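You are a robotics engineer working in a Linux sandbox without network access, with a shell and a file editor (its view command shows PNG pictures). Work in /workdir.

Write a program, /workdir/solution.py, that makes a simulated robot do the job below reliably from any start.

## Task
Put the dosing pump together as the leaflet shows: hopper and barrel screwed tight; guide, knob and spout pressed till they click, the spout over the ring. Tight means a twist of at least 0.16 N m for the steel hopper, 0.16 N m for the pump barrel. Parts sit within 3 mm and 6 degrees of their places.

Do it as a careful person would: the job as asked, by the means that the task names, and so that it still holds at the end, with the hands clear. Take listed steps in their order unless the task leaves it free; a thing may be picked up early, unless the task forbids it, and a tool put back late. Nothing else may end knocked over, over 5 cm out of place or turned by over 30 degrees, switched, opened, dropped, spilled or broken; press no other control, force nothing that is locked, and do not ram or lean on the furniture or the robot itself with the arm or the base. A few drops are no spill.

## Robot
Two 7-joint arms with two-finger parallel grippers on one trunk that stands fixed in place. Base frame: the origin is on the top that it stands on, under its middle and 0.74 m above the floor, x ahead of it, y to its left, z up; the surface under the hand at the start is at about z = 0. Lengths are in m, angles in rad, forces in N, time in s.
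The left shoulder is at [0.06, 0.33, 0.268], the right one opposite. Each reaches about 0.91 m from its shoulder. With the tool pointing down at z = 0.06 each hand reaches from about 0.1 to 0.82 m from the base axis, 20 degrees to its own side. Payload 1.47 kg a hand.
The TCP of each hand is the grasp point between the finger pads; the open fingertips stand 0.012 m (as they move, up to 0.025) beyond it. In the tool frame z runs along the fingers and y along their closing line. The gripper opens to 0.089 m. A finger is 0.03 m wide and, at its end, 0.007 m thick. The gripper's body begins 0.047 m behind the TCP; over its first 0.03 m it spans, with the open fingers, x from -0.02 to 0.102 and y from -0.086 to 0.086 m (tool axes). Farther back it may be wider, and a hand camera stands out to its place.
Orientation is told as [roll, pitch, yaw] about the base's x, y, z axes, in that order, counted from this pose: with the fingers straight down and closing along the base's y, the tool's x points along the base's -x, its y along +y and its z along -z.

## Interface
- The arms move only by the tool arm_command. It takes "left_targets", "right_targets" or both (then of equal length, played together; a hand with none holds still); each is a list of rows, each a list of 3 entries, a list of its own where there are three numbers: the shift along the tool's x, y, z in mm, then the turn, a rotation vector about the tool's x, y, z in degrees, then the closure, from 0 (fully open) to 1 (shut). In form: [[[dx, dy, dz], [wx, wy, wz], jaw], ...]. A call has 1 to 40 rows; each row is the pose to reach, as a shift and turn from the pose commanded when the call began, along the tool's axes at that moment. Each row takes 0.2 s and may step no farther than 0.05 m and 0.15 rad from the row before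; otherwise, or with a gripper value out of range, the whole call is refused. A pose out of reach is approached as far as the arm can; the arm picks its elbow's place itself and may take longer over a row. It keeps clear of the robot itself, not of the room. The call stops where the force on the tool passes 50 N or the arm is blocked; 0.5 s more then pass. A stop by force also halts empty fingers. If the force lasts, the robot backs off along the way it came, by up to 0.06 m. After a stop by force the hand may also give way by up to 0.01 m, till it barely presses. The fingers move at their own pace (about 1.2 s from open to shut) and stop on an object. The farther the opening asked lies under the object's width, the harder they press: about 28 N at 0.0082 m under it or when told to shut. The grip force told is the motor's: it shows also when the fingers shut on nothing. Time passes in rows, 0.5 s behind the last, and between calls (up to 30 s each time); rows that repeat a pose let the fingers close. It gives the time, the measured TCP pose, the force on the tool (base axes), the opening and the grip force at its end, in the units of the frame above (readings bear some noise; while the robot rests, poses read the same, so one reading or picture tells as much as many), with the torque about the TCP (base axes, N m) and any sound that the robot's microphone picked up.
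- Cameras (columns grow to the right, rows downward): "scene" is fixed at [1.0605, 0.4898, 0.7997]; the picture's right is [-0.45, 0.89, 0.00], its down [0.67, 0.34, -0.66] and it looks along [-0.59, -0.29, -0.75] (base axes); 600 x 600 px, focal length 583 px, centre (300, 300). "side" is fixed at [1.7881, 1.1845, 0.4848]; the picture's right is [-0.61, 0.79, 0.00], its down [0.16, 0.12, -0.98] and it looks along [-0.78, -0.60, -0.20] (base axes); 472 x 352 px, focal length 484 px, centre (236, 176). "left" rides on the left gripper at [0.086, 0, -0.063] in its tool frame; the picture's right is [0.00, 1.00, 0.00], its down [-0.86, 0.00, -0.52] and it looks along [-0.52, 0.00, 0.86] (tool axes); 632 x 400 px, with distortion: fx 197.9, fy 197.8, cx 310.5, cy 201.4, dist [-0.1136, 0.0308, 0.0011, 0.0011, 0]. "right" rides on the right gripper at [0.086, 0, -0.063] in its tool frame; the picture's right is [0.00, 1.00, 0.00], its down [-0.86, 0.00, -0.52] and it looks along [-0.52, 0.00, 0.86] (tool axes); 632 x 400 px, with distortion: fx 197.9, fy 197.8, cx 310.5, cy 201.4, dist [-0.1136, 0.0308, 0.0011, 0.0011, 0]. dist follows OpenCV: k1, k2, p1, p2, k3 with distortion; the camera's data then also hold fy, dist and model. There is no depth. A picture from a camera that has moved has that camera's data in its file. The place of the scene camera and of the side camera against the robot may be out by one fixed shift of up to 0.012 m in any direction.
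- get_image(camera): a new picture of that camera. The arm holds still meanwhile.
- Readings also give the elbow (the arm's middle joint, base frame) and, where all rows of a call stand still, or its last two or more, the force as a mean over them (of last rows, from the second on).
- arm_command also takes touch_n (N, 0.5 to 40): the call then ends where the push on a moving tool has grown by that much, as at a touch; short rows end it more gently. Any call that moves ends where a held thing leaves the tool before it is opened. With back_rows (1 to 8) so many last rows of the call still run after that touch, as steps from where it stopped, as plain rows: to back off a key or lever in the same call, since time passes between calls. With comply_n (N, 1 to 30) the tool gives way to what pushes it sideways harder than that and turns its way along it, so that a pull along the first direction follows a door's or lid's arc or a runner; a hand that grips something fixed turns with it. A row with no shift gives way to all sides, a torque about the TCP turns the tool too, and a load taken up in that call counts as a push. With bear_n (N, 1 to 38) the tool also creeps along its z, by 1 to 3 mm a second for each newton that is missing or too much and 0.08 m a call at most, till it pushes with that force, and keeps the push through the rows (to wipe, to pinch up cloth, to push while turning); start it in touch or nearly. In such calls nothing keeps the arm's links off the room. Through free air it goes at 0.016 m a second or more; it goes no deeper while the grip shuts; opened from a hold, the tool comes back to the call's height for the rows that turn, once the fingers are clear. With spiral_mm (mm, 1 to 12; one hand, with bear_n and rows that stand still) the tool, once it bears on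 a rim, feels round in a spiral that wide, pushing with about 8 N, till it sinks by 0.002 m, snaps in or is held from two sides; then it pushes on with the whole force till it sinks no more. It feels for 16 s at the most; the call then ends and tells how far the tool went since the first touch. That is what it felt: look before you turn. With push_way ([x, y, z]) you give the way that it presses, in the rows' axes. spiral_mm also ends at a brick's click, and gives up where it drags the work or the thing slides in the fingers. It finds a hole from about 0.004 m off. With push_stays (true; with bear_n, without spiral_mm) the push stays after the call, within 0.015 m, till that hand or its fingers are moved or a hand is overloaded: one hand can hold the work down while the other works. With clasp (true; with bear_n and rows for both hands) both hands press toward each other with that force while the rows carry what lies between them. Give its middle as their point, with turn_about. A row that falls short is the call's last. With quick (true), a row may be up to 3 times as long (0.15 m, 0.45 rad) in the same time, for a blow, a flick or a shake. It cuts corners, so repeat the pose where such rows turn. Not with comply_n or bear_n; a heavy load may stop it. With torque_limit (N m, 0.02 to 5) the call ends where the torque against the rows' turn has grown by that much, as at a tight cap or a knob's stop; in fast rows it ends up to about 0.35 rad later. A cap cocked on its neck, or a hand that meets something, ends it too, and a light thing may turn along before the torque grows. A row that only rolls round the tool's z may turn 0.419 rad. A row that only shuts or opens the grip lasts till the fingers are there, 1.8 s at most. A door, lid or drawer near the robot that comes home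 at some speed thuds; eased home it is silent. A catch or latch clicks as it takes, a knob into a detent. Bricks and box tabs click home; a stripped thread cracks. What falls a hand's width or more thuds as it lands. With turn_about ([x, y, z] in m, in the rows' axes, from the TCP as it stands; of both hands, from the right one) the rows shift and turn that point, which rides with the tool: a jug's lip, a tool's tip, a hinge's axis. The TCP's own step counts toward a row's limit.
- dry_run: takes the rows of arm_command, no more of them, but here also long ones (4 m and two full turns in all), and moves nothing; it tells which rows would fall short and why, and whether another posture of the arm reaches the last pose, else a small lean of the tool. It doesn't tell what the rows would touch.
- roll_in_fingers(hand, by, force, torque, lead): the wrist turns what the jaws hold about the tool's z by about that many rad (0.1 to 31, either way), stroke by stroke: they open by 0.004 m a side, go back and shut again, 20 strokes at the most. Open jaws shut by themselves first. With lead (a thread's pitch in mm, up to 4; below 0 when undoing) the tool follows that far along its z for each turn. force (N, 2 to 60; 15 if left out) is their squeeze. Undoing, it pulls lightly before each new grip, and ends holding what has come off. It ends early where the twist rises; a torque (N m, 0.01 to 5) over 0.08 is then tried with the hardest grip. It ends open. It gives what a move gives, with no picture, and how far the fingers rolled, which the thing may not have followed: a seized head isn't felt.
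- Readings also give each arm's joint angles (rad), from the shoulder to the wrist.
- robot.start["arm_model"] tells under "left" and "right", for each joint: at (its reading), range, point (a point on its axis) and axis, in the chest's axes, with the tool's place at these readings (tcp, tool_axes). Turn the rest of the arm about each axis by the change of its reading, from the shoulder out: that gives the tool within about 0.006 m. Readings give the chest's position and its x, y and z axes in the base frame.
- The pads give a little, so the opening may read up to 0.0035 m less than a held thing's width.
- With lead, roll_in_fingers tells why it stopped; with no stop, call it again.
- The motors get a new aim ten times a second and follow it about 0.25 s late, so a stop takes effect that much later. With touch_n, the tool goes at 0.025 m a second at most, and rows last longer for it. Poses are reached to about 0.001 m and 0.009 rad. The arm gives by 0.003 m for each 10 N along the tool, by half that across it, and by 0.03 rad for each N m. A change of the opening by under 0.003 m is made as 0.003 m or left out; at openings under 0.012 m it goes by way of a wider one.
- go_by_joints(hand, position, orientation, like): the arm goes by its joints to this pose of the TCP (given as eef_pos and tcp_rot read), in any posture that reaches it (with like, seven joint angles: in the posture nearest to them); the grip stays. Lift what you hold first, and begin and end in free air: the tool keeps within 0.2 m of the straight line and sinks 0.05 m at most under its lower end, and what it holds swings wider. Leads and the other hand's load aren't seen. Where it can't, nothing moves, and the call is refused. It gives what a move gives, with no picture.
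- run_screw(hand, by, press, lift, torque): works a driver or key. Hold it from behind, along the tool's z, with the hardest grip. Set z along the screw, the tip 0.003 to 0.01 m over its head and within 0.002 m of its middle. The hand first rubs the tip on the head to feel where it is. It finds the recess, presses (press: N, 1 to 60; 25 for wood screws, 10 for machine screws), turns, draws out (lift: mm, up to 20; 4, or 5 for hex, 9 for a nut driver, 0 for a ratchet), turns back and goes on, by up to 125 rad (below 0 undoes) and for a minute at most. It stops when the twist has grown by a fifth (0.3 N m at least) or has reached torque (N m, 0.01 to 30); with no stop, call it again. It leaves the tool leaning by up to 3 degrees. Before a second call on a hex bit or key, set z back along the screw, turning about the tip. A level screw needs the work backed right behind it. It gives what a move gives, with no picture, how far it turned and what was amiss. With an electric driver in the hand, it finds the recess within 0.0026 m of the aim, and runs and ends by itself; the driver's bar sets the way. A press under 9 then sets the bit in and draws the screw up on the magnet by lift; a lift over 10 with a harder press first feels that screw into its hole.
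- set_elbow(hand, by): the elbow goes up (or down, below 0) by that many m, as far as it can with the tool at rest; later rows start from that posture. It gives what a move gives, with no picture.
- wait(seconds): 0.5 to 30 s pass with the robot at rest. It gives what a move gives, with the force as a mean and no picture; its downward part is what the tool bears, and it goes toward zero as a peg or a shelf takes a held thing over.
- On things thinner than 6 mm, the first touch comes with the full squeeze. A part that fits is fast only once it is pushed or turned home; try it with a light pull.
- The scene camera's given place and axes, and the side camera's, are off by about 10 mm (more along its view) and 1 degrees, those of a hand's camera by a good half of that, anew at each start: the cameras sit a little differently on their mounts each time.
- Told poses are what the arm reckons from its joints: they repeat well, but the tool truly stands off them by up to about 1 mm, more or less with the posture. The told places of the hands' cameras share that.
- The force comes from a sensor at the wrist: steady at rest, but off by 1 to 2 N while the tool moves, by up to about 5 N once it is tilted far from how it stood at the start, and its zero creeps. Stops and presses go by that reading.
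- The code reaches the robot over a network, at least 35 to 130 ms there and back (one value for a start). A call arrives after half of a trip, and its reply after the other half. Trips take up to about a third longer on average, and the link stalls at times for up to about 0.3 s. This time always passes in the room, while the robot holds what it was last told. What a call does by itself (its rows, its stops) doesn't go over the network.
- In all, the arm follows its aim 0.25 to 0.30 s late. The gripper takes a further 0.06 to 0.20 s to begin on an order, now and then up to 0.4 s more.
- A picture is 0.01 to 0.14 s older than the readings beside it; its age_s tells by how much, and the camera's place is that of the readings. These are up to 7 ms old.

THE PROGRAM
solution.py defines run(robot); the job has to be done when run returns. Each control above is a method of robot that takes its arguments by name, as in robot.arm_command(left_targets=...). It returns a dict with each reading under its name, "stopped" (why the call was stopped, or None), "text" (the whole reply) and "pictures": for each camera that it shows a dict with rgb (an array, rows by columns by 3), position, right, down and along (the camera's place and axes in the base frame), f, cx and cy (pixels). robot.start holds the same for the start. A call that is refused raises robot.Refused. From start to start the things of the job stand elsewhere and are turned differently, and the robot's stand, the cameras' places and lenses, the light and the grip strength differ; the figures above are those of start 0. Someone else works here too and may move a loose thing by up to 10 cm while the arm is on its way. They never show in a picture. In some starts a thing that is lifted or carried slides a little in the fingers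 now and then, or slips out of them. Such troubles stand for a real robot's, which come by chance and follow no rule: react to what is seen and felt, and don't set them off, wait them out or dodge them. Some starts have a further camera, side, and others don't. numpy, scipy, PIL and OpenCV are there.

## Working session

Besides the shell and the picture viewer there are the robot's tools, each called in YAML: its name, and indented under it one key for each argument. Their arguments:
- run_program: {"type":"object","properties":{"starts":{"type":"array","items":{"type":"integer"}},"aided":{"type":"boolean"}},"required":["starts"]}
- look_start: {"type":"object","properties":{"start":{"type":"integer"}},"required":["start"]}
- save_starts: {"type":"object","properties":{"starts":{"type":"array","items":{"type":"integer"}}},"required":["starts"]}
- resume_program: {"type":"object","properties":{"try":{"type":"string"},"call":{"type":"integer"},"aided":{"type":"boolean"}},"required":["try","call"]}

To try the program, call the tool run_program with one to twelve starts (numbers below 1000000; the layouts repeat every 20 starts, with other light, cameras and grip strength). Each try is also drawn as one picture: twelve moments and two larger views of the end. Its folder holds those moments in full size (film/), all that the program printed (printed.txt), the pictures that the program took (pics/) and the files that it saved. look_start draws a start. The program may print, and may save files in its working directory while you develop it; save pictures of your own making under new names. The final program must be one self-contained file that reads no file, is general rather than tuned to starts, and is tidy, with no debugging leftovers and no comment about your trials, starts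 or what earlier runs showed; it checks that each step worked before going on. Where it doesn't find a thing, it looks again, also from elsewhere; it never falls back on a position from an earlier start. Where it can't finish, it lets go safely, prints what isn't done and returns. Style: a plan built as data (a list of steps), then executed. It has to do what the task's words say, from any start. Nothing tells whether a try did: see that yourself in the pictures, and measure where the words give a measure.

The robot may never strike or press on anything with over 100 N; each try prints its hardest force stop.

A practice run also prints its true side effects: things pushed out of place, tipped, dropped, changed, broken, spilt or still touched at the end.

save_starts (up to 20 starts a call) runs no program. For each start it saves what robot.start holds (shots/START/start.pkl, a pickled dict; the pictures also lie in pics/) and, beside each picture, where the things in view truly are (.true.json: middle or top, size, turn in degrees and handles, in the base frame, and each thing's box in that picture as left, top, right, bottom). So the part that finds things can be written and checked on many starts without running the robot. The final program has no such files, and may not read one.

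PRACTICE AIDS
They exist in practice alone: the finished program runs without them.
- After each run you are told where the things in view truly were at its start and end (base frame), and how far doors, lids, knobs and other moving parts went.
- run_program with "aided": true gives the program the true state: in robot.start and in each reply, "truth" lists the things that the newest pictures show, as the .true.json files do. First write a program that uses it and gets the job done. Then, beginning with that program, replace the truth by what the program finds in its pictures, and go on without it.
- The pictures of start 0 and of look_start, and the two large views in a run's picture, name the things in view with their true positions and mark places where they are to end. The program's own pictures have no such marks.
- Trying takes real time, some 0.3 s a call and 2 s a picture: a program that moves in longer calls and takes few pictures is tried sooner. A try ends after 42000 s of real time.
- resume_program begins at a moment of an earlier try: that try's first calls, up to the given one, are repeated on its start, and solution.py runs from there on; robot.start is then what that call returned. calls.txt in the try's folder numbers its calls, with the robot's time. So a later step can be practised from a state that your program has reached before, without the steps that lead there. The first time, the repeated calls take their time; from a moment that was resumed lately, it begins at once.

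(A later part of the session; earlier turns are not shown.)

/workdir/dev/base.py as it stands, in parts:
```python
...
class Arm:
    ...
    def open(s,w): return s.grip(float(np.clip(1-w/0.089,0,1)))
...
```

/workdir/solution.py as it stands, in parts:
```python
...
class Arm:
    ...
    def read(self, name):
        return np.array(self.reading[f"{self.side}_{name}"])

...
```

run_program:
  starts: [151,152,153,154,155,156,157,158,159,160,161,163]

```text
start 151: the program ran to its end; ended at 679 s after 408 calls; force stops 0; side effects: none; picture: runs/080_start151/film.png
truly, at the start (base frame, m): dosing pump base middle [0.549, 0.169, 0.045], turned -69.0 degrees; inlet valve middle [0.718, 0.289, 0.018], turned -176.0 degrees; pump piston middle [0.33, 0.164, 0.056], turned -175.0 degrees; hopper lid middle [0.799, 0.279, 0.018], turned -176.0 degrees; steel hopper middle [0.8, 0.174, 0.053], turned -176.0 degrees; pump barrel middle [0.25, 0.157, 0.042], turned -175.0 degrees; rod guide middle [0.326, 0.229, 0.012], turned -175.0 degrees; piston knob middle [0.32, 0.296, 0.016], turned -175.0 degrees; filling spout middle [0.244, 0.285, 0.052], turned -175.0 degrees; dosing pump leaflet middle [0.583, -0.085, 0.133], turned 176.0 degrees; washed pump tray middle [0.285, 0.221, 0.02], turned -175.0 degrees
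truly, at the end (base frame, m): dosing pump base middle [0.548, 0.17, 0.045], turned -69.0 degrees; inlet valve middle [0.545, 0.235, 0.092], turned 179.0 degrees; pump piston middle [0.571, 0.17, 0.13], turned 146.0 degrees; hopper lid middle [0.544, 0.235, 0.183], turned 177.0 degrees; steel hopper middle [0.544, 0.235, 0.127], turned -166.0 degrees; pump barrel middle [0.57, 0.17, 0.116], turned 165.0 degrees; rod guide middle [0.57, 0.17, 0.152], turned 159.0 degrees; piston knob middle [0.571, 0.17, 0.186], turned 125.0 degrees; filling spout middle [0.57, 0.108, 0.091], turned -69.0 degrees; dosing pump leaflet middle [0.583, -0.085, 0.133], turned 176.0 degrees; washed hopper tray middle [0.767, 0.227, 0.006], turned -176.0 degrees; washed pump tray middle [0.284, 0.221, 0.02], turned -175.0 degrees
inlet valve: done
steel hopper: done
hopper lid: done
pump barrel: done
pump piston: done
rod guide: done
piston knob: done
filling spout: done

start 152: the program ran to its end; ended at 647 s after 361 calls; force stops 0; side effects: none; picture: runs/080_start152/film.png
truly, at the start (base frame, m): dosing pump base middle [0.492, 0.211, 0.045], turned -53.0 degrees; inlet valve middle [0.724, 0.326, 0.018], turned 180.0 degrees; pump piston middle [0.325, 0.17, 0.056], turned 180.0 degrees; hopper lid middle [0.803, 0.31, 0.018], turned 180.0 degrees; steel hopper middle [0.798, 0.205, 0.053], turned 180.0 degrees; pump barrel middle [0.245, 0.17, 0.042], turned 180.0 degrees; rod guide middle [0.327, 0.235, 0.012], turned 180.0 degrees; piston knob middle [0.327, 0.302, 0.016], turned 180.0 degrees; filling spout middle [0.25, 0.298, 0.052], turned -180.0 degrees; dosing pump leaflet middle [0.591, -0.095, 0.133], turned -169.0 degrees; washed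 pump tray middle [0.285, 0.23, 0.02], turned 180.0 degrees
truly, at the end (base frame, m): dosing pump base middle [0.492, 0.211, 0.045], turned -54.0 degrees; inlet valve middle [0.472, 0.272, 0.092], turned 172.0 degrees; pump piston middle [0.513, 0.216, 0.13], turned 159.0 degrees; hopper lid middle [0.472, 0.273, 0.183], turned 173.0 degrees; steel hopper middle [0.472, 0.273, 0.127], turned -169.0 degrees; pump barrel middle [0.513, 0.216, 0.116], turned 178.0 degrees; rod guide middle [0.513, 0.216, 0.152], turned 178.0 degrees; piston knob middle [0.513, 0.216, 0.186], turned 111.0 degrees; filling spout middle [0.529, 0.157, 0.091], turned -55.0 degrees; dosing pump leaflet middle [0.591, -0.095, 0.133], turned -169.0 degrees; washed pump tray middle [0.285, 0.23, 0.02], turned -180.0 degrees; washed hopper tray middle [0.768, 0.261, 0.006], turned 180.0 degrees
inlet valve: done
steel hopper: done
hopper lid: done
pump barrel: done
pump piston: done
rod guide: done
piston knob: done
filling spout: done

start 153: the program ran to its end; ended at 650 s after 371 calls; force stops 0; side effects: none; picture: runs/080_start153/film.png
truly, at the start (base frame, m): dosing pump base middle [0.526, 0.22, 0.045], turned -22.0 degrees; inlet valve middle [0.756, 0.319, 0.018], turned 179.0 degrees; pump piston middle [0.342, 0.169, 0.056], turned -177.0 degrees; hopper lid middle [0.835, 0.302, 0.018], turned 179.0 degrees; steel hopper middle [0.828, 0.197, 0.053], turned 179.0 degrees; pump barrel middle [0.262, 0.165, 0.042], turned -177.0 degrees; rod guide middle [0.34, 0.234, 0.012], turned -177.0 degrees; piston knob middle [0.337, 0.301, 0.016], turned -177.0 degrees; filling spout middle [0.26, 0.293, 0.052], turned -177.0 degrees; dosing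 pump leaflet middle [0.643, -0.037, 0.133], turned 168.0 degrees; washed pump tray middle [0.299, 0.227, 0.02], turned -177.0 degrees
truly, at the end (base frame, m): dosing pump base middle [0.526, 0.22, 0.045], turned -22.0 degrees; inlet valve middle [0.477, 0.261, 0.092], turned 170.0 degrees; pump piston middle [0.541, 0.236, 0.13], turned -169.0 degrees; hopper lid middle [0.477, 0.262, 0.183], turned 171.0 degrees; steel hopper middle [0.476, 0.262, 0.127], turned -175.0 degrees; pump barrel middle [0.541, 0.236, 0.116], turned -149.0 degrees; rod guide middle [0.541, 0.236, 0.152], turned -157.0 degrees; piston knob middle [0.541, 0.236, 0.186], turned 145.0 degrees; filling spout middle [0.586, 0.193, 0.091], turned -24.0 degrees; dosing pump leaflet middle [0.643, -0.037, 0.133], turned 168.0 degrees; washed hopper tray middle [0.799, 0.253, 0.006], turned 179.0 degrees; washed pump tray middle [0.298, 0.227, 0.02], turned -177.0 degrees
inlet valve: done
steel hopper: done
hopper lid: done
pump barrel: done
pump piston: done
rod guide: done
piston knob: done
filling spout: done

start 154: the program ran to its end; ended at 772 s after 464 calls; force stops 0; side effects: none; picture: runs/080_start154/film.png
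truly, at the start (base frame, m): dosing pump base middle [0.517, 0.195, 0.045], turned -59.0 degrees; inlet valve middle [0.7, 0.322, 0.018], turned -173.0 degrees; pump piston middle [0.329, 0.164, 0.056], turned -175.0 degrees; hopper lid middle [0.781, 0.316, 0.018], turned -173.0 degrees; steel hopper middle [0.789, 0.212, 0.053], turned -173.0 degrees; pump barrel middle [0.25, 0.158, 0.042], turned -175.0 degrees; rod guide middle [0.326, 0.229, 0.012], turned -175.0 degrees; piston knob middle [0.321, 0.296, 0.016], turned -175.0 degrees; filling spout middle [0.244, 0.286, 0.052], turned -175.0 degrees; dosing pump leaflet middle [0.456, -0.073, 0.133], turned -178.0 degrees; washed pump tray middle [0.285, 0.221, 0.02], turned -175.0 degrees
truly, at the end (base frame, m): dosing pump base middle [0.518, 0.195, 0.045], turned -60.0 degrees; inlet valve middle [0.503, 0.258, 0.092], turned -180.0 degrees; pump piston middle [0.539, 0.198, 0.13], turned 158.0 degrees; hopper lid middle [0.504, 0.258, 0.183], turned 178.0 degrees; steel hopper middle [0.504, 0.259, 0.127], turned -165.0 degrees; pump barrel middle [0.539, 0.198, 0.116], turned 176.0 degrees; rod guide middle [0.539, 0.198, 0.152], turned 166.0 degrees; piston knob middle [0.539, 0.198, 0.186], turned 133.0 degrees; filling spout middle [0.548, 0.137, 0.091], turned -61.0 degrees; dosing pump leaflet middle [0.456, -0.073, 0.133], turned -178.0 degrees; washed pump tray middle [0.284, 0.221, 0.02], turned -175.0 degrees; washed hopper tray middle [0.753, 0.263, 0.006], turned -173.0 degrees
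inlet valve: done
steel hopper: done
hopper lid: done
pump barrel: done
pump piston: done
rod guide: done
piston knob: done
filling spout: done

start 155: the program ran to its end; ended at 679 s after 375 calls; force stops 0; side effects: none; picture: runs/080_start155/film.png
truly, at the start (base frame, m): dosing pump base middle [0.495, 0.245, 0.045], turned 55.0 degrees; inlet valve middle [0.74, 0.298, 0.018], turned -173.0 degrees; pump piston middle [0.325, 0.17, 0.056], turned 180.0 degrees; hopper lid middle [0.821, 0.293, 0.018], turned -173.0 degrees; steel hopper middle [0.829, 0.188, 0.053], turned -173.0 degrees; pump barrel middle [0.245, 0.17, 0.042], turned 180.0 degrees; rod guide middle [0.327, 0.235, 0.012], turned 180.0 degrees; piston knob middle [0.327, 0.302, 0.016], turned 180.0 degrees; filling spout middle [0.25, 0.298, 0.052], turned -180.0 degrees; dosing pump leaflet middle [0.46, -0.045, 0.133], turned -170.0 degrees; washed pump tray middle [0.285, 0.23, 0.02], turned 180.0 degrees
truly, at the end (base frame, m): dosing pump base middle [0.495, 0.245, 0.045], turned 55.0 degrees; inlet valve middle [0.444, 0.206, 0.092], turned 173.0 degrees; pump piston middle [0.484, 0.263, 0.13], turned -95.0 degrees; hopper lid middle [0.444, 0.206, 0.183], turned 172.0 degrees; steel hopper middle [0.443, 0.206, 0.127], turned -174.0 degrees; pump barrel middle [0.483, 0.263, 0.116], turned -73.0 degrees; rod guide middle [0.483, 0.263, 0.152], turned -71.0 degrees; piston knob middle [0.484, 0.263, 0.186], turned -120.0 degrees; filling spout middle [0.535, 0.297, 0.091], turned 55.0 degrees; washed pump tray middle [0.285, 0.23, 0.02], turned -180.0 degrees; dosing pump leaflet middle [0.46, -0.045, 0.133], turned -170.0 degrees; washed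 hopper tray middle [0.793, 0.239, 0.006], turned -173.0 degrees
inlet valve: done
steel hopper: done
hopper lid: done
pump barrel: done
pump piston: done
rod guide: done
piston knob: done
filling spout: done

start 156: the program ran to its end; ended at 796 s after 501 calls; force stops 0; side effects: none; picture: runs/080_start156/film.png
truly, at the start (base frame, m): dosing pump base middle [0.556, 0.172, 0.045], turned 86.0 degrees; inlet valve middle [0.722, 0.334, 0.018], turned -175.0 degrees; pump piston middle [0.325, 0.17, 0.056], turned 180.0 degrees; hopper lid middle [0.803, 0.325, 0.018], turned -175.0 degrees; steel hopper middle [0.806, 0.22, 0.053], turned -175.0 degrees; pump barrel middle [0.245, 0.17, 0.042], turned 180.0 degrees; rod guide middle [0.327, 0.235, 0.012], turned 180.0 degrees; piston knob middle [0.327, 0.302, 0.016], turned 180.0 degrees; filling spout middle [0.25, 0.298, 0.052], turned 180.0 degrees; dosing pump leaflet middle [0.446, -0.068, 0.133], turned -173.0 degrees; washed pump tray middle [0.285, 0.23, 0.02], turned 180.0 degrees
truly, at the end (base frame, m): dosing pump base middle [0.554, 0.17, 0.045], turned 85.0 degrees; inlet valve middle [0.528, 0.11, 0.092], turned 160.0 degrees; pump piston middle [0.535, 0.18, 0.13], turned -64.0 degrees; hopper lid middle [0.527, 0.11, 0.183], turned 160.0 degrees; steel hopper middle [0.528, 0.111, 0.127], turned 176.0 degrees; pump barrel middle [0.534, 0.18, 0.116], turned -45.0 degrees; rod guide middle [0.534, 0.18, 0.152], turned -52.0 degrees; piston knob middle [0.535, 0.18, 0.186], turned -88.0 degrees; filling spout middle [0.563, 0.236, 0.091], turned 85.0 degrees; washed pump tray middle [0.285, 0.23, 0.02], turned -180.0 degrees; dosing pump leaflet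 middle [0.446, -0.068, 0.133], turned -173.0 degrees; washed hopper tray middle [0.772, 0.273, 0.006], turned -175.0 degrees
inlet valve: done
steel hopper: done
hopper lid: done
pump barrel: done
pump piston: done
rod guide: done
piston knob: done
filling spout: done

start 157: the program ran to its end; ended at 683 s after 394 calls; force stops 0; side effects: none; picture: runs/080_start157/film.png
truly, at the start (base frame, m): dosing pump base middle [0.528, 0.245, 0.045], turned 87.0 degrees; inlet valve middle [0.695, 0.304, 0.018], turned -155.0 degrees; pump piston middle [0.325, 0.17, 0.056], turned 180.0 degrees; hopper lid middle [0.774, 0.324, 0.018], turned -155.0 degrees; steel hopper middle [0.814, 0.227, 0.053], turned -155.0 degrees; pump barrel middle [0.245, 0.17, 0.042], turned 180.0 degrees; rod guide middle [0.327, 0.235, 0.012], turned 180.0 degrees; piston knob middle [0.327, 0.302, 0.016], turned 180.0 degrees; filling spout middle [0.25, 0.298, 0.052], turned -180.0 degrees; dosing pump leaflet middle [0.526, -0.082, 0.133], turned 177.0 degrees; washed pump tray middle [0.285, 0.23, 0.02], turned 180.0 degrees
truly, at the end (base frame, m): dosing pump base middle [0.528, 0.245, 0.045], turned 86.0 degrees; inlet valve middle [0.503, 0.185, 0.092], turned -169.0 degrees; pump piston middle [0.508, 0.255, 0.13], turned -64.0 degrees; hopper lid middle [0.504, 0.185, 0.183], turned -172.0 degrees; steel hopper middle [0.504, 0.185, 0.127], turned -158.0 degrees; pump barrel middle [0.508, 0.254, 0.116], turned -44.0 degrees; rod guide middle [0.508, 0.254, 0.152], turned -40.0 degrees; piston knob middle [0.508, 0.255, 0.186], turned -89.0 degrees; filling spout middle [0.535, 0.311, 0.091], turned 87.0 degrees; washed pump tray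 middle [0.285, 0.23, 0.02], turned -180.0 degrees; washed hopper tray middle [0.763, 0.264, 0.006], turned -155.0 degrees; dosing pump leaflet middle [0.526, -0.082, 0.133], turned 177.0 degrees
inlet valve: done
steel hopper: done
hopper lid: done
pump barrel: done
pump piston: done
rod guide: done
piston knob: done
filling spout: done

start 158: the program ran to its end; ended at 672 s after 375 calls; force stops 0; side effects: none; picture: runs/080_start158/film.png
truly, at the start (base frame, m): dosing pump base middle [0.48, 0.183, 0.045], turned 91.0 degrees; inlet valve middle [0.674, 0.301, 0.018], turned -172.0 degrees; pump piston middle [0.325, 0.17, 0.056], turned 180.0 degrees; hopper lid middle [0.755, 0.297, 0.018], turned -172.0 degrees; steel hopper middle [0.764, 0.192, 0.053], turned -172.0 degrees; pump barrel middle [0.245, 0.17, 0.042], turned 180.0 degrees; rod guide middle [0.327, 0.235, 0.012], turned 180.0 degrees; piston knob middle [0.327, 0.302, 0.016], turned 180.0 degrees; filling spout middle [0.25, 0.298, 0.052], turned 180.0 degrees; dosing pump leaflet middle [0.461, -0.098, 0.133], turned 166.0 degrees; washed pump tray middle [0.285, 0.23, 0.02], turned 180.0 degrees
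truly, at the end (base frame, m): dosing pump base middle [0.48, 0.183, 0.045], turned 91.0 degrees; inlet valve middle [0.461, 0.12, 0.092], turned 163.0 degrees; pump piston middle [0.46, 0.19, 0.13], turned -33.0 degrees; hopper lid middle [0.461, 0.12, 0.183], turned 163.0 degrees; steel hopper middle [0.461, 0.12, 0.127], turned 176.0 degrees; pump barrel middle [0.46, 0.19, 0.116], turned -37.0 degrees; rod guide middle [0.46, 0.19, 0.152], turned -35.0 degrees; piston knob middle [0.46, 0.19, 0.186], turned -26.0 degrees; filling spout middle [0.482, 0.249, 0.091], turned 91.0 degrees; washed pump tray middle [0.285, 0.23, 0.02], turned -180.0 degrees; dosing pump leaflet middle [0.461, -0.098, 0.133], turned 166.0 degrees; washed hopper tray middle [0.727, 0.242, 0.006], turned -172.0 degrees
inlet valve: done
steel hopper: done
hopper lid: done
pump barrel: done
pump piston: done
rod guide: done
piston knob: done
filling spout: done

start 159: the program ran to its end; ended at 692 s after 395 calls; force stops 0; side effects: none; picture: runs/080_start159/film.png
truly, at the start (base frame, m): dosing pump base middle [0.537, 0.191, 0.045], turned 67.0 degrees; inlet valve middle [0.697, 0.301, 0.018], turned -168.0 degrees; pump piston middle [0.325, 0.17, 0.056], turned 180.0 degrees; hopper lid middle [0.779, 0.302, 0.018], turned -168.0 degrees; steel hopper middle [0.795, 0.198, 0.053], turned -168.0 degrees; pump barrel middle [0.245, 0.17, 0.042], turned 180.0 degrees; rod guide middle [0.327, 0.235, 0.012], turned 180.0 degrees; piston knob middle [0.327, 0.302, 0.016], turned 180.0 degrees; filling spout middle [0.25, 0.298, 0.052], turned -180.0 degrees; dosing pump leaflet middle [0.541, -0.104, 0.133], turned 163.0 degrees; washed pump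 tray middle [0.285, 0.23, 0.02], turned 180.0 degrees
truly, at the end (base frame, m): dosing pump base middle [0.537, 0.191, 0.045], turned 67.0 degrees; inlet valve middle [0.494, 0.142, 0.092], turned 168.0 degrees; pump piston middle [0.522, 0.206, 0.13], turned -82.0 degrees; hopper lid middle [0.494, 0.143, 0.183], turned 170.0 degrees; steel hopper middle [0.494, 0.142, 0.127], turned -173.0 degrees; pump barrel middle [0.522, 0.207, 0.116], turned -63.0 degrees; rod guide middle [0.522, 0.207, 0.152], turned -58.0 degrees; piston knob middle [0.522, 0.206, 0.186], turned -107.0 degrees; filling spout middle [0.565, 0.251, 0.091], turned 66.0 degrees; washed pump tray middle [0.286, 0.23, 0.02], turned 180.0 degrees; washed hopper tray middle [0.755, 0.246, 0.006], turned -168.0 degrees; dosing pump leaflet middle [0.541, -0.104, 0.133], turned 163.0 degrees
inlet valve: done
steel hopper: done
hopper lid: done
pump barrel: done
pump piston: done
rod guide: done
piston knob: done
filling spout: done

start 160: the program ran to its end; ended at 745 s after 452 calls; force stops 0; side effects: none; picture: runs/080_start160/film.png
truly, at the start (base frame, m): dosing pump base middle [0.516, 0.175, 0.045], turned 13.0 degrees; inlet valve middle [0.754, 0.334, 0.018], turned 174.0 degrees; pump piston middle [0.325, 0.17, 0.056], turned 180.0 degrees; hopper lid middle [0.832, 0.311, 0.018], turned 174.0 degrees; steel hopper middle [0.816, 0.207, 0.053], turned 174.0 degrees; pump barrel middle [0.245, 0.17, 0.042], turned 180.0 degrees; rod guide middle [0.327, 0.235, 0.012], turned 180.0 degrees; piston knob middle [0.327, 0.302, 0.016], turned 180.0 degrees; filling spout middle [0.25, 0.298, 0.052], turned -180.0 degrees; dosing pump leaflet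 middle [0.645, -0.049, 0.133], turned 170.0 degrees; washed pump tray middle [0.285, 0.23, 0.02], turned 180.0 degrees
truly, at the end (base frame, m): dosing pump base middle [0.517, 0.175, 0.045], turned 13.0 degrees; inlet valve middle [0.452, 0.18, 0.092], turned 150.0 degrees; pump piston middle [0.52, 0.196, 0.13], turned -133.0 degrees; hopper lid middle [0.452, 0.18, 0.183], turned 154.0 degrees; steel hopper middle [0.452, 0.18, 0.127], turned 171.0 degrees; pump barrel middle [0.52, 0.196, 0.116], turned -114.0 degrees; rod guide middle [0.52, 0.196, 0.152], turned -100.0 degrees; piston knob middle [0.52, 0.196, 0.186], turned -158.0 degrees; filling spout middle [0.581, 0.188, 0.091], turned 12.0 degrees; washed hopper tray middle [0.792, 0.265, 0.006], turned 174.0 degrees; dosing pump leaflet middle [0.645, -0.049, 0.133], turned 170.0 degrees; washed pump tray middle [0.285, 0.23, 0.02], turned 180.0 degrees
inlet valve: done
steel hopper: done
hopper lid: done
pump barrel: done
pump piston: done
rod guide: done
piston knob: done
filling spout: done

start 161: the program ran to its end; ended at 735 s after 421 calls; force stops 0; side effects: none; picture: runs/080_start161/film.png
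truly, at the start (base frame, m): dosing pump base middle [0.491, 0.206, 0.045], turned -104.0 degrees; inlet valve middle [0.713, 0.305, 0.018], turned 170.0 degrees; pump piston middle [0.325, 0.17, 0.056], turned 180.0 degrees; hopper lid middle [0.789, 0.276, 0.018], turned 170.0 degrees; steel hopper middle [0.766, 0.174, 0.053], turned 170.0 degrees; pump barrel middle [0.245, 0.17, 0.042], turned 180.0 degrees; rod guide middle [0.327, 0.235, 0.012], turned 180.0 degrees; piston knob middle [0.327, 0.302, 0.016], turned 180.0 degrees; filling spout middle [0.25, 0.298, 0.052], turned -180.0 degrees; dosing pump leaflet middle [0.525, -0.097, 0.133], turned 171.0 degrees; washed pump tray middle [0.285, 0.23, 0.02], turned 180.0 degrees
truly, at the end (base frame, m): dosing pump base middle [0.491, 0.206, 0.045], turned -104.0 degrees; inlet valve middle [0.525, 0.261, 0.092], turned 161.0 degrees; pump piston middle [0.508, 0.193, 0.13], turned 110.0 degrees; hopper lid middle [0.525, 0.26, 0.183], turned 165.0 degrees; steel hopper middle [0.525, 0.261, 0.127], turned -172.0 degrees; pump barrel middle [0.508, 0.193, 0.116], turned 126.0 degrees; rod guide middle [0.508, 0.193, 0.152], turned 130.0 degrees; piston knob middle [0.508, 0.193, 0.186], turned 86.0 degrees; filling spout middle [0.472, 0.142, 0.091], turned -104.0 degrees; dosing pump leaflet middle [0.525, -0.097, 0.133], turned 171.0 degrees; washed pump tray middle [0.285, 0.23, 0.02], turned -180.0 degrees; washed hopper tray middle [0.746, 0.233, 0.006], turned 170.0 degrees
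inlet valve: done
steel hopper: the arm stopped short (stopped in row 5 (left hand): the held thing left the tool; the commanded pose is now the measured one)
steel hopper: done
hopper lid: done
pump barrel: done
pump piston: done
rod guide: done
piston knob: done
filling spout: done

start 163: the program ran to its end; ended at 664 s after 360 calls; force stops 0; side effects: none; picture: runs/080_start163/film.png
truly, at the start (base frame, m): dosing pump base middle [0.539, 0.261, 0.045], turned 80.0 degrees; inlet valve middle [0.732, 0.305, 0.018], turned 168.0 degrees; pump piston middle [0.325, 0.17, 0.056], turned 180.0 degrees; hopper lid middle [0.807, 0.274, 0.018], turned 168.0 degrees; steel hopper middle [0.78, 0.172, 0.053], turned 168.0 degrees; pump barrel middle [0.245, 0.17, 0.042], turned 180.0 degrees; rod guide middle [0.327, 0.235, 0.012], turned 180.0 degrees; piston knob middle [0.327, 0.302, 0.016], turned 180.0 degrees; filling spout middle [0.25, 0.298, 0.052], turned 180.0 degrees; dosing pump leaflet middle [0.616, -0.08, 0.133], turned 170.0 degrees; washed pump tray middle [0.285, 0.23, 0.02], turned 180.0 degrees
truly, at the end (base frame, m): dosing pump base middle [0.539, 0.261, 0.045], turned 79.0 degrees; inlet valve middle [0.508, 0.204, 0.092], turned 154.0 degrees; pump piston middle [0.521, 0.272, 0.13], turned -67.0 degrees; hopper lid middle [0.508, 0.204, 0.183], turned 156.0 degrees; steel hopper middle [0.508, 0.204, 0.127], turned 172.0 degrees; pump barrel middle [0.521, 0.272, 0.116], turned -45.0 degrees; rod guide middle [0.521, 0.272, 0.152], turned -49.0 degrees; piston knob middle [0.521, 0.272, 0.186], turned -94.0 degrees; filling spout middle [0.554, 0.325, 0.091], turned 79.0 degrees; washed pump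 tray middle [0.285, 0.23, 0.02], turned 180.0 degrees; washed hopper tray middle [0.762, 0.232, 0.006], turned 168.0 degrees
inlet valve: done
steel hopper: done
hopper lid: done
pump barrel: done
pump piston: done
rod guide: done
piston knob: done
filling spout: done
```

```bash
cd /workdir; python3 - <<'E'
import re
s=open('/tmp/chk.py').read()
D='''D={151:[(548,170,-69),(545,235,92),(571,170,130),(544,235,183),(544,235,127),(570,170,116),(570,170,152),(571,170,186),(570,108,91,-69)],
152:[(492,211,-54),(472,272,92),(513,216,130),(472,273,183),(472,273,127),(513,216,116),(513,216,152),(513,216,186),(529,157,91,-55)],
153:[(526,220,-22),(477,261,92),(541,236,130),(477,262,183),(476,262,127),(541,236,116),(541,236,152),(541,236,186),(586,193,91,-24)],
154:[(518,195,-60),(503,258,92),(539,198,130),(504,258,183),(504,259,127),(539,198,116),(539,198,152),(539,198,186),(548,137,91,-61)],
155:[(495,245,55),(444,206,92),(484,263,130),(444,206,183),(443,206,127),(483,263,116),(483,263,152),(484,263,186),(535,297,91,55)],
156:[(554,170,85),(528,110,92),(535,180,130),(527,110,183),(528,111,127),(534,180,116),(534,180,152),(535,180,186),(563,236,91,85)],
157:[(528,245,86),(503,185,92),(508,255,130),(504,185,183),(504,185,127),(508,254,116),(508,254,152),(508,255,186),(535,311,91,87)],
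158:[(480,183,91),(461,120,92),(460,190,130),(461,120,183),(461,120,127),(460,190,116),(460,190,152),(460,190,186),(482,249,91,91)],
159:[(537,191,67),(494,142,92),(522,206,130),(494,143,183),(494,142,127),(522,207,116),(522,207,152),(522,206,186),(565,251,91,66)],
160:[(517,175,13),(452,180,92),(520,196,130),(452,180,183),(452,180,127),(520,196,116),(520,196,152),(520,196,186),(581,188,91,12)],
161:[(491,206,-104),(525,261,92),(508,193,130),(525,260,183),(525,261,127),(508,193,116),(508,193,152),(508,193,186),(472,142,91,-104)],
163:[(539,261,79),(508,204,92),(521,272,130),(508,204,183),(508,204,127),(521,272,116),(521,272,152),(521,272,186),(554,325,91,79)]}
'''
exec(s[:s.index('D={')]+D+s[s.index('W=['):])
E
md5sum solution.py runs/080_start163/solution.py; grep -n "open(\|pickle\|import " solution.py
```

```text
151 [0.5, 1.5, 0.5, 0.5, 0.6, 0.6, 1.5, 1.3] spout turn 0
152 [1.0, 0.3, 0.3, 0.3, 0.3, 0.3, 0.3, 1.3] spout turn -1
153 [1.3, 0.5, 1.0, 0.2, 0.5, 0.5, 0.5, 0.5] spout turn -2
154 [1.5, 0.3, 0.8, 0.4, 0.3, 0.3, 0.3, 0.8] spout turn -1
155 [1.0, 0.8, 1.0, 0.3, 0.2, 0.2, 0.8, 0.5] spout turn 0
156 [0.7, 0.4, 1.7, 1.2, 0.8, 0.8, 0.4, 0.6] spout turn 0
157 [0.9, 0.9, 0.5, 0.5, 0.7, 0.7, 0.9, 0.7] spout turn 1
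158 [0.7, 0.7, 0.7, 0.7, 0.7, 0.7, 0.7, 0.2] spout turn 0
159 [0.4, 0.3, 1.3, 0.4, 0.9, 0.9, 0.3, 0.7] spout turn -1
160 [0.5, 0.4, 0.5, 0.5, 0.4, 0.4, 0.4, 1.5] spout turn -1
161 [0.5, 0.6, 1.4, 0.5, 0.6, 0.6, 0.6, 0.7] spout turn 0
163 [0.5, 0.7, 0.5, 0.5, 0.7, 0.7, 0.7, 0.6] spout turn 0
13186c96ceea7e8f370af7d1d6ef33f8  solution.py
13186c96ceea7e8f370af7d1d6ef33f8  runs/080_start163/solution.py
7:from copy import copy
8:from dataclasses import dataclass, replace
9:from itertools import combinations, pairwise, product
10:from operator import itemgetter
12:import cv2
13:import numpy as np
14:from scipy.optimize import least_squares
15:from scipy.spatial.transform import Rotation
```

View /workdir/runs/080_start161/film.png

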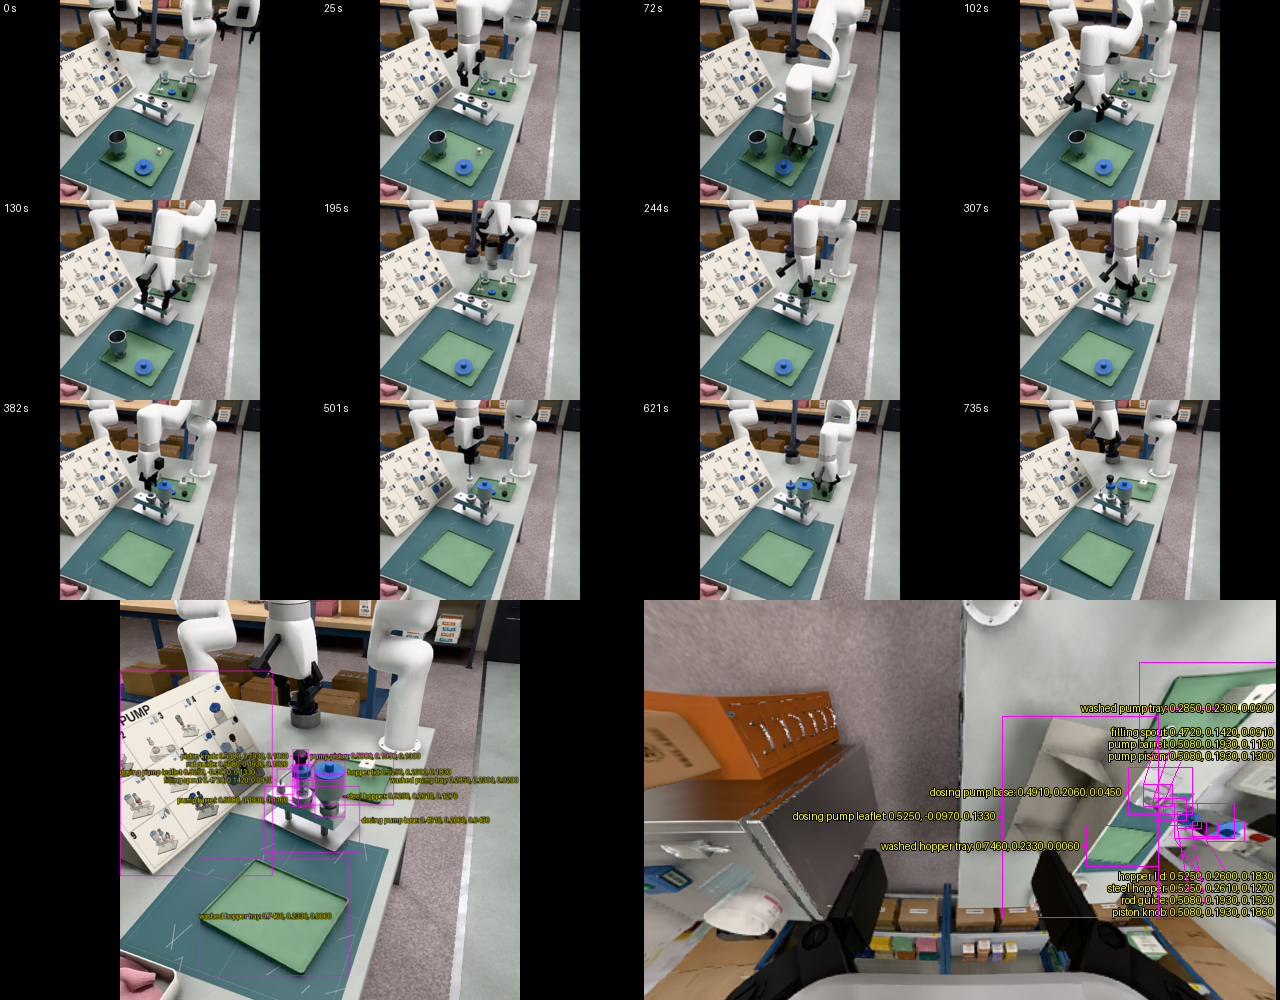

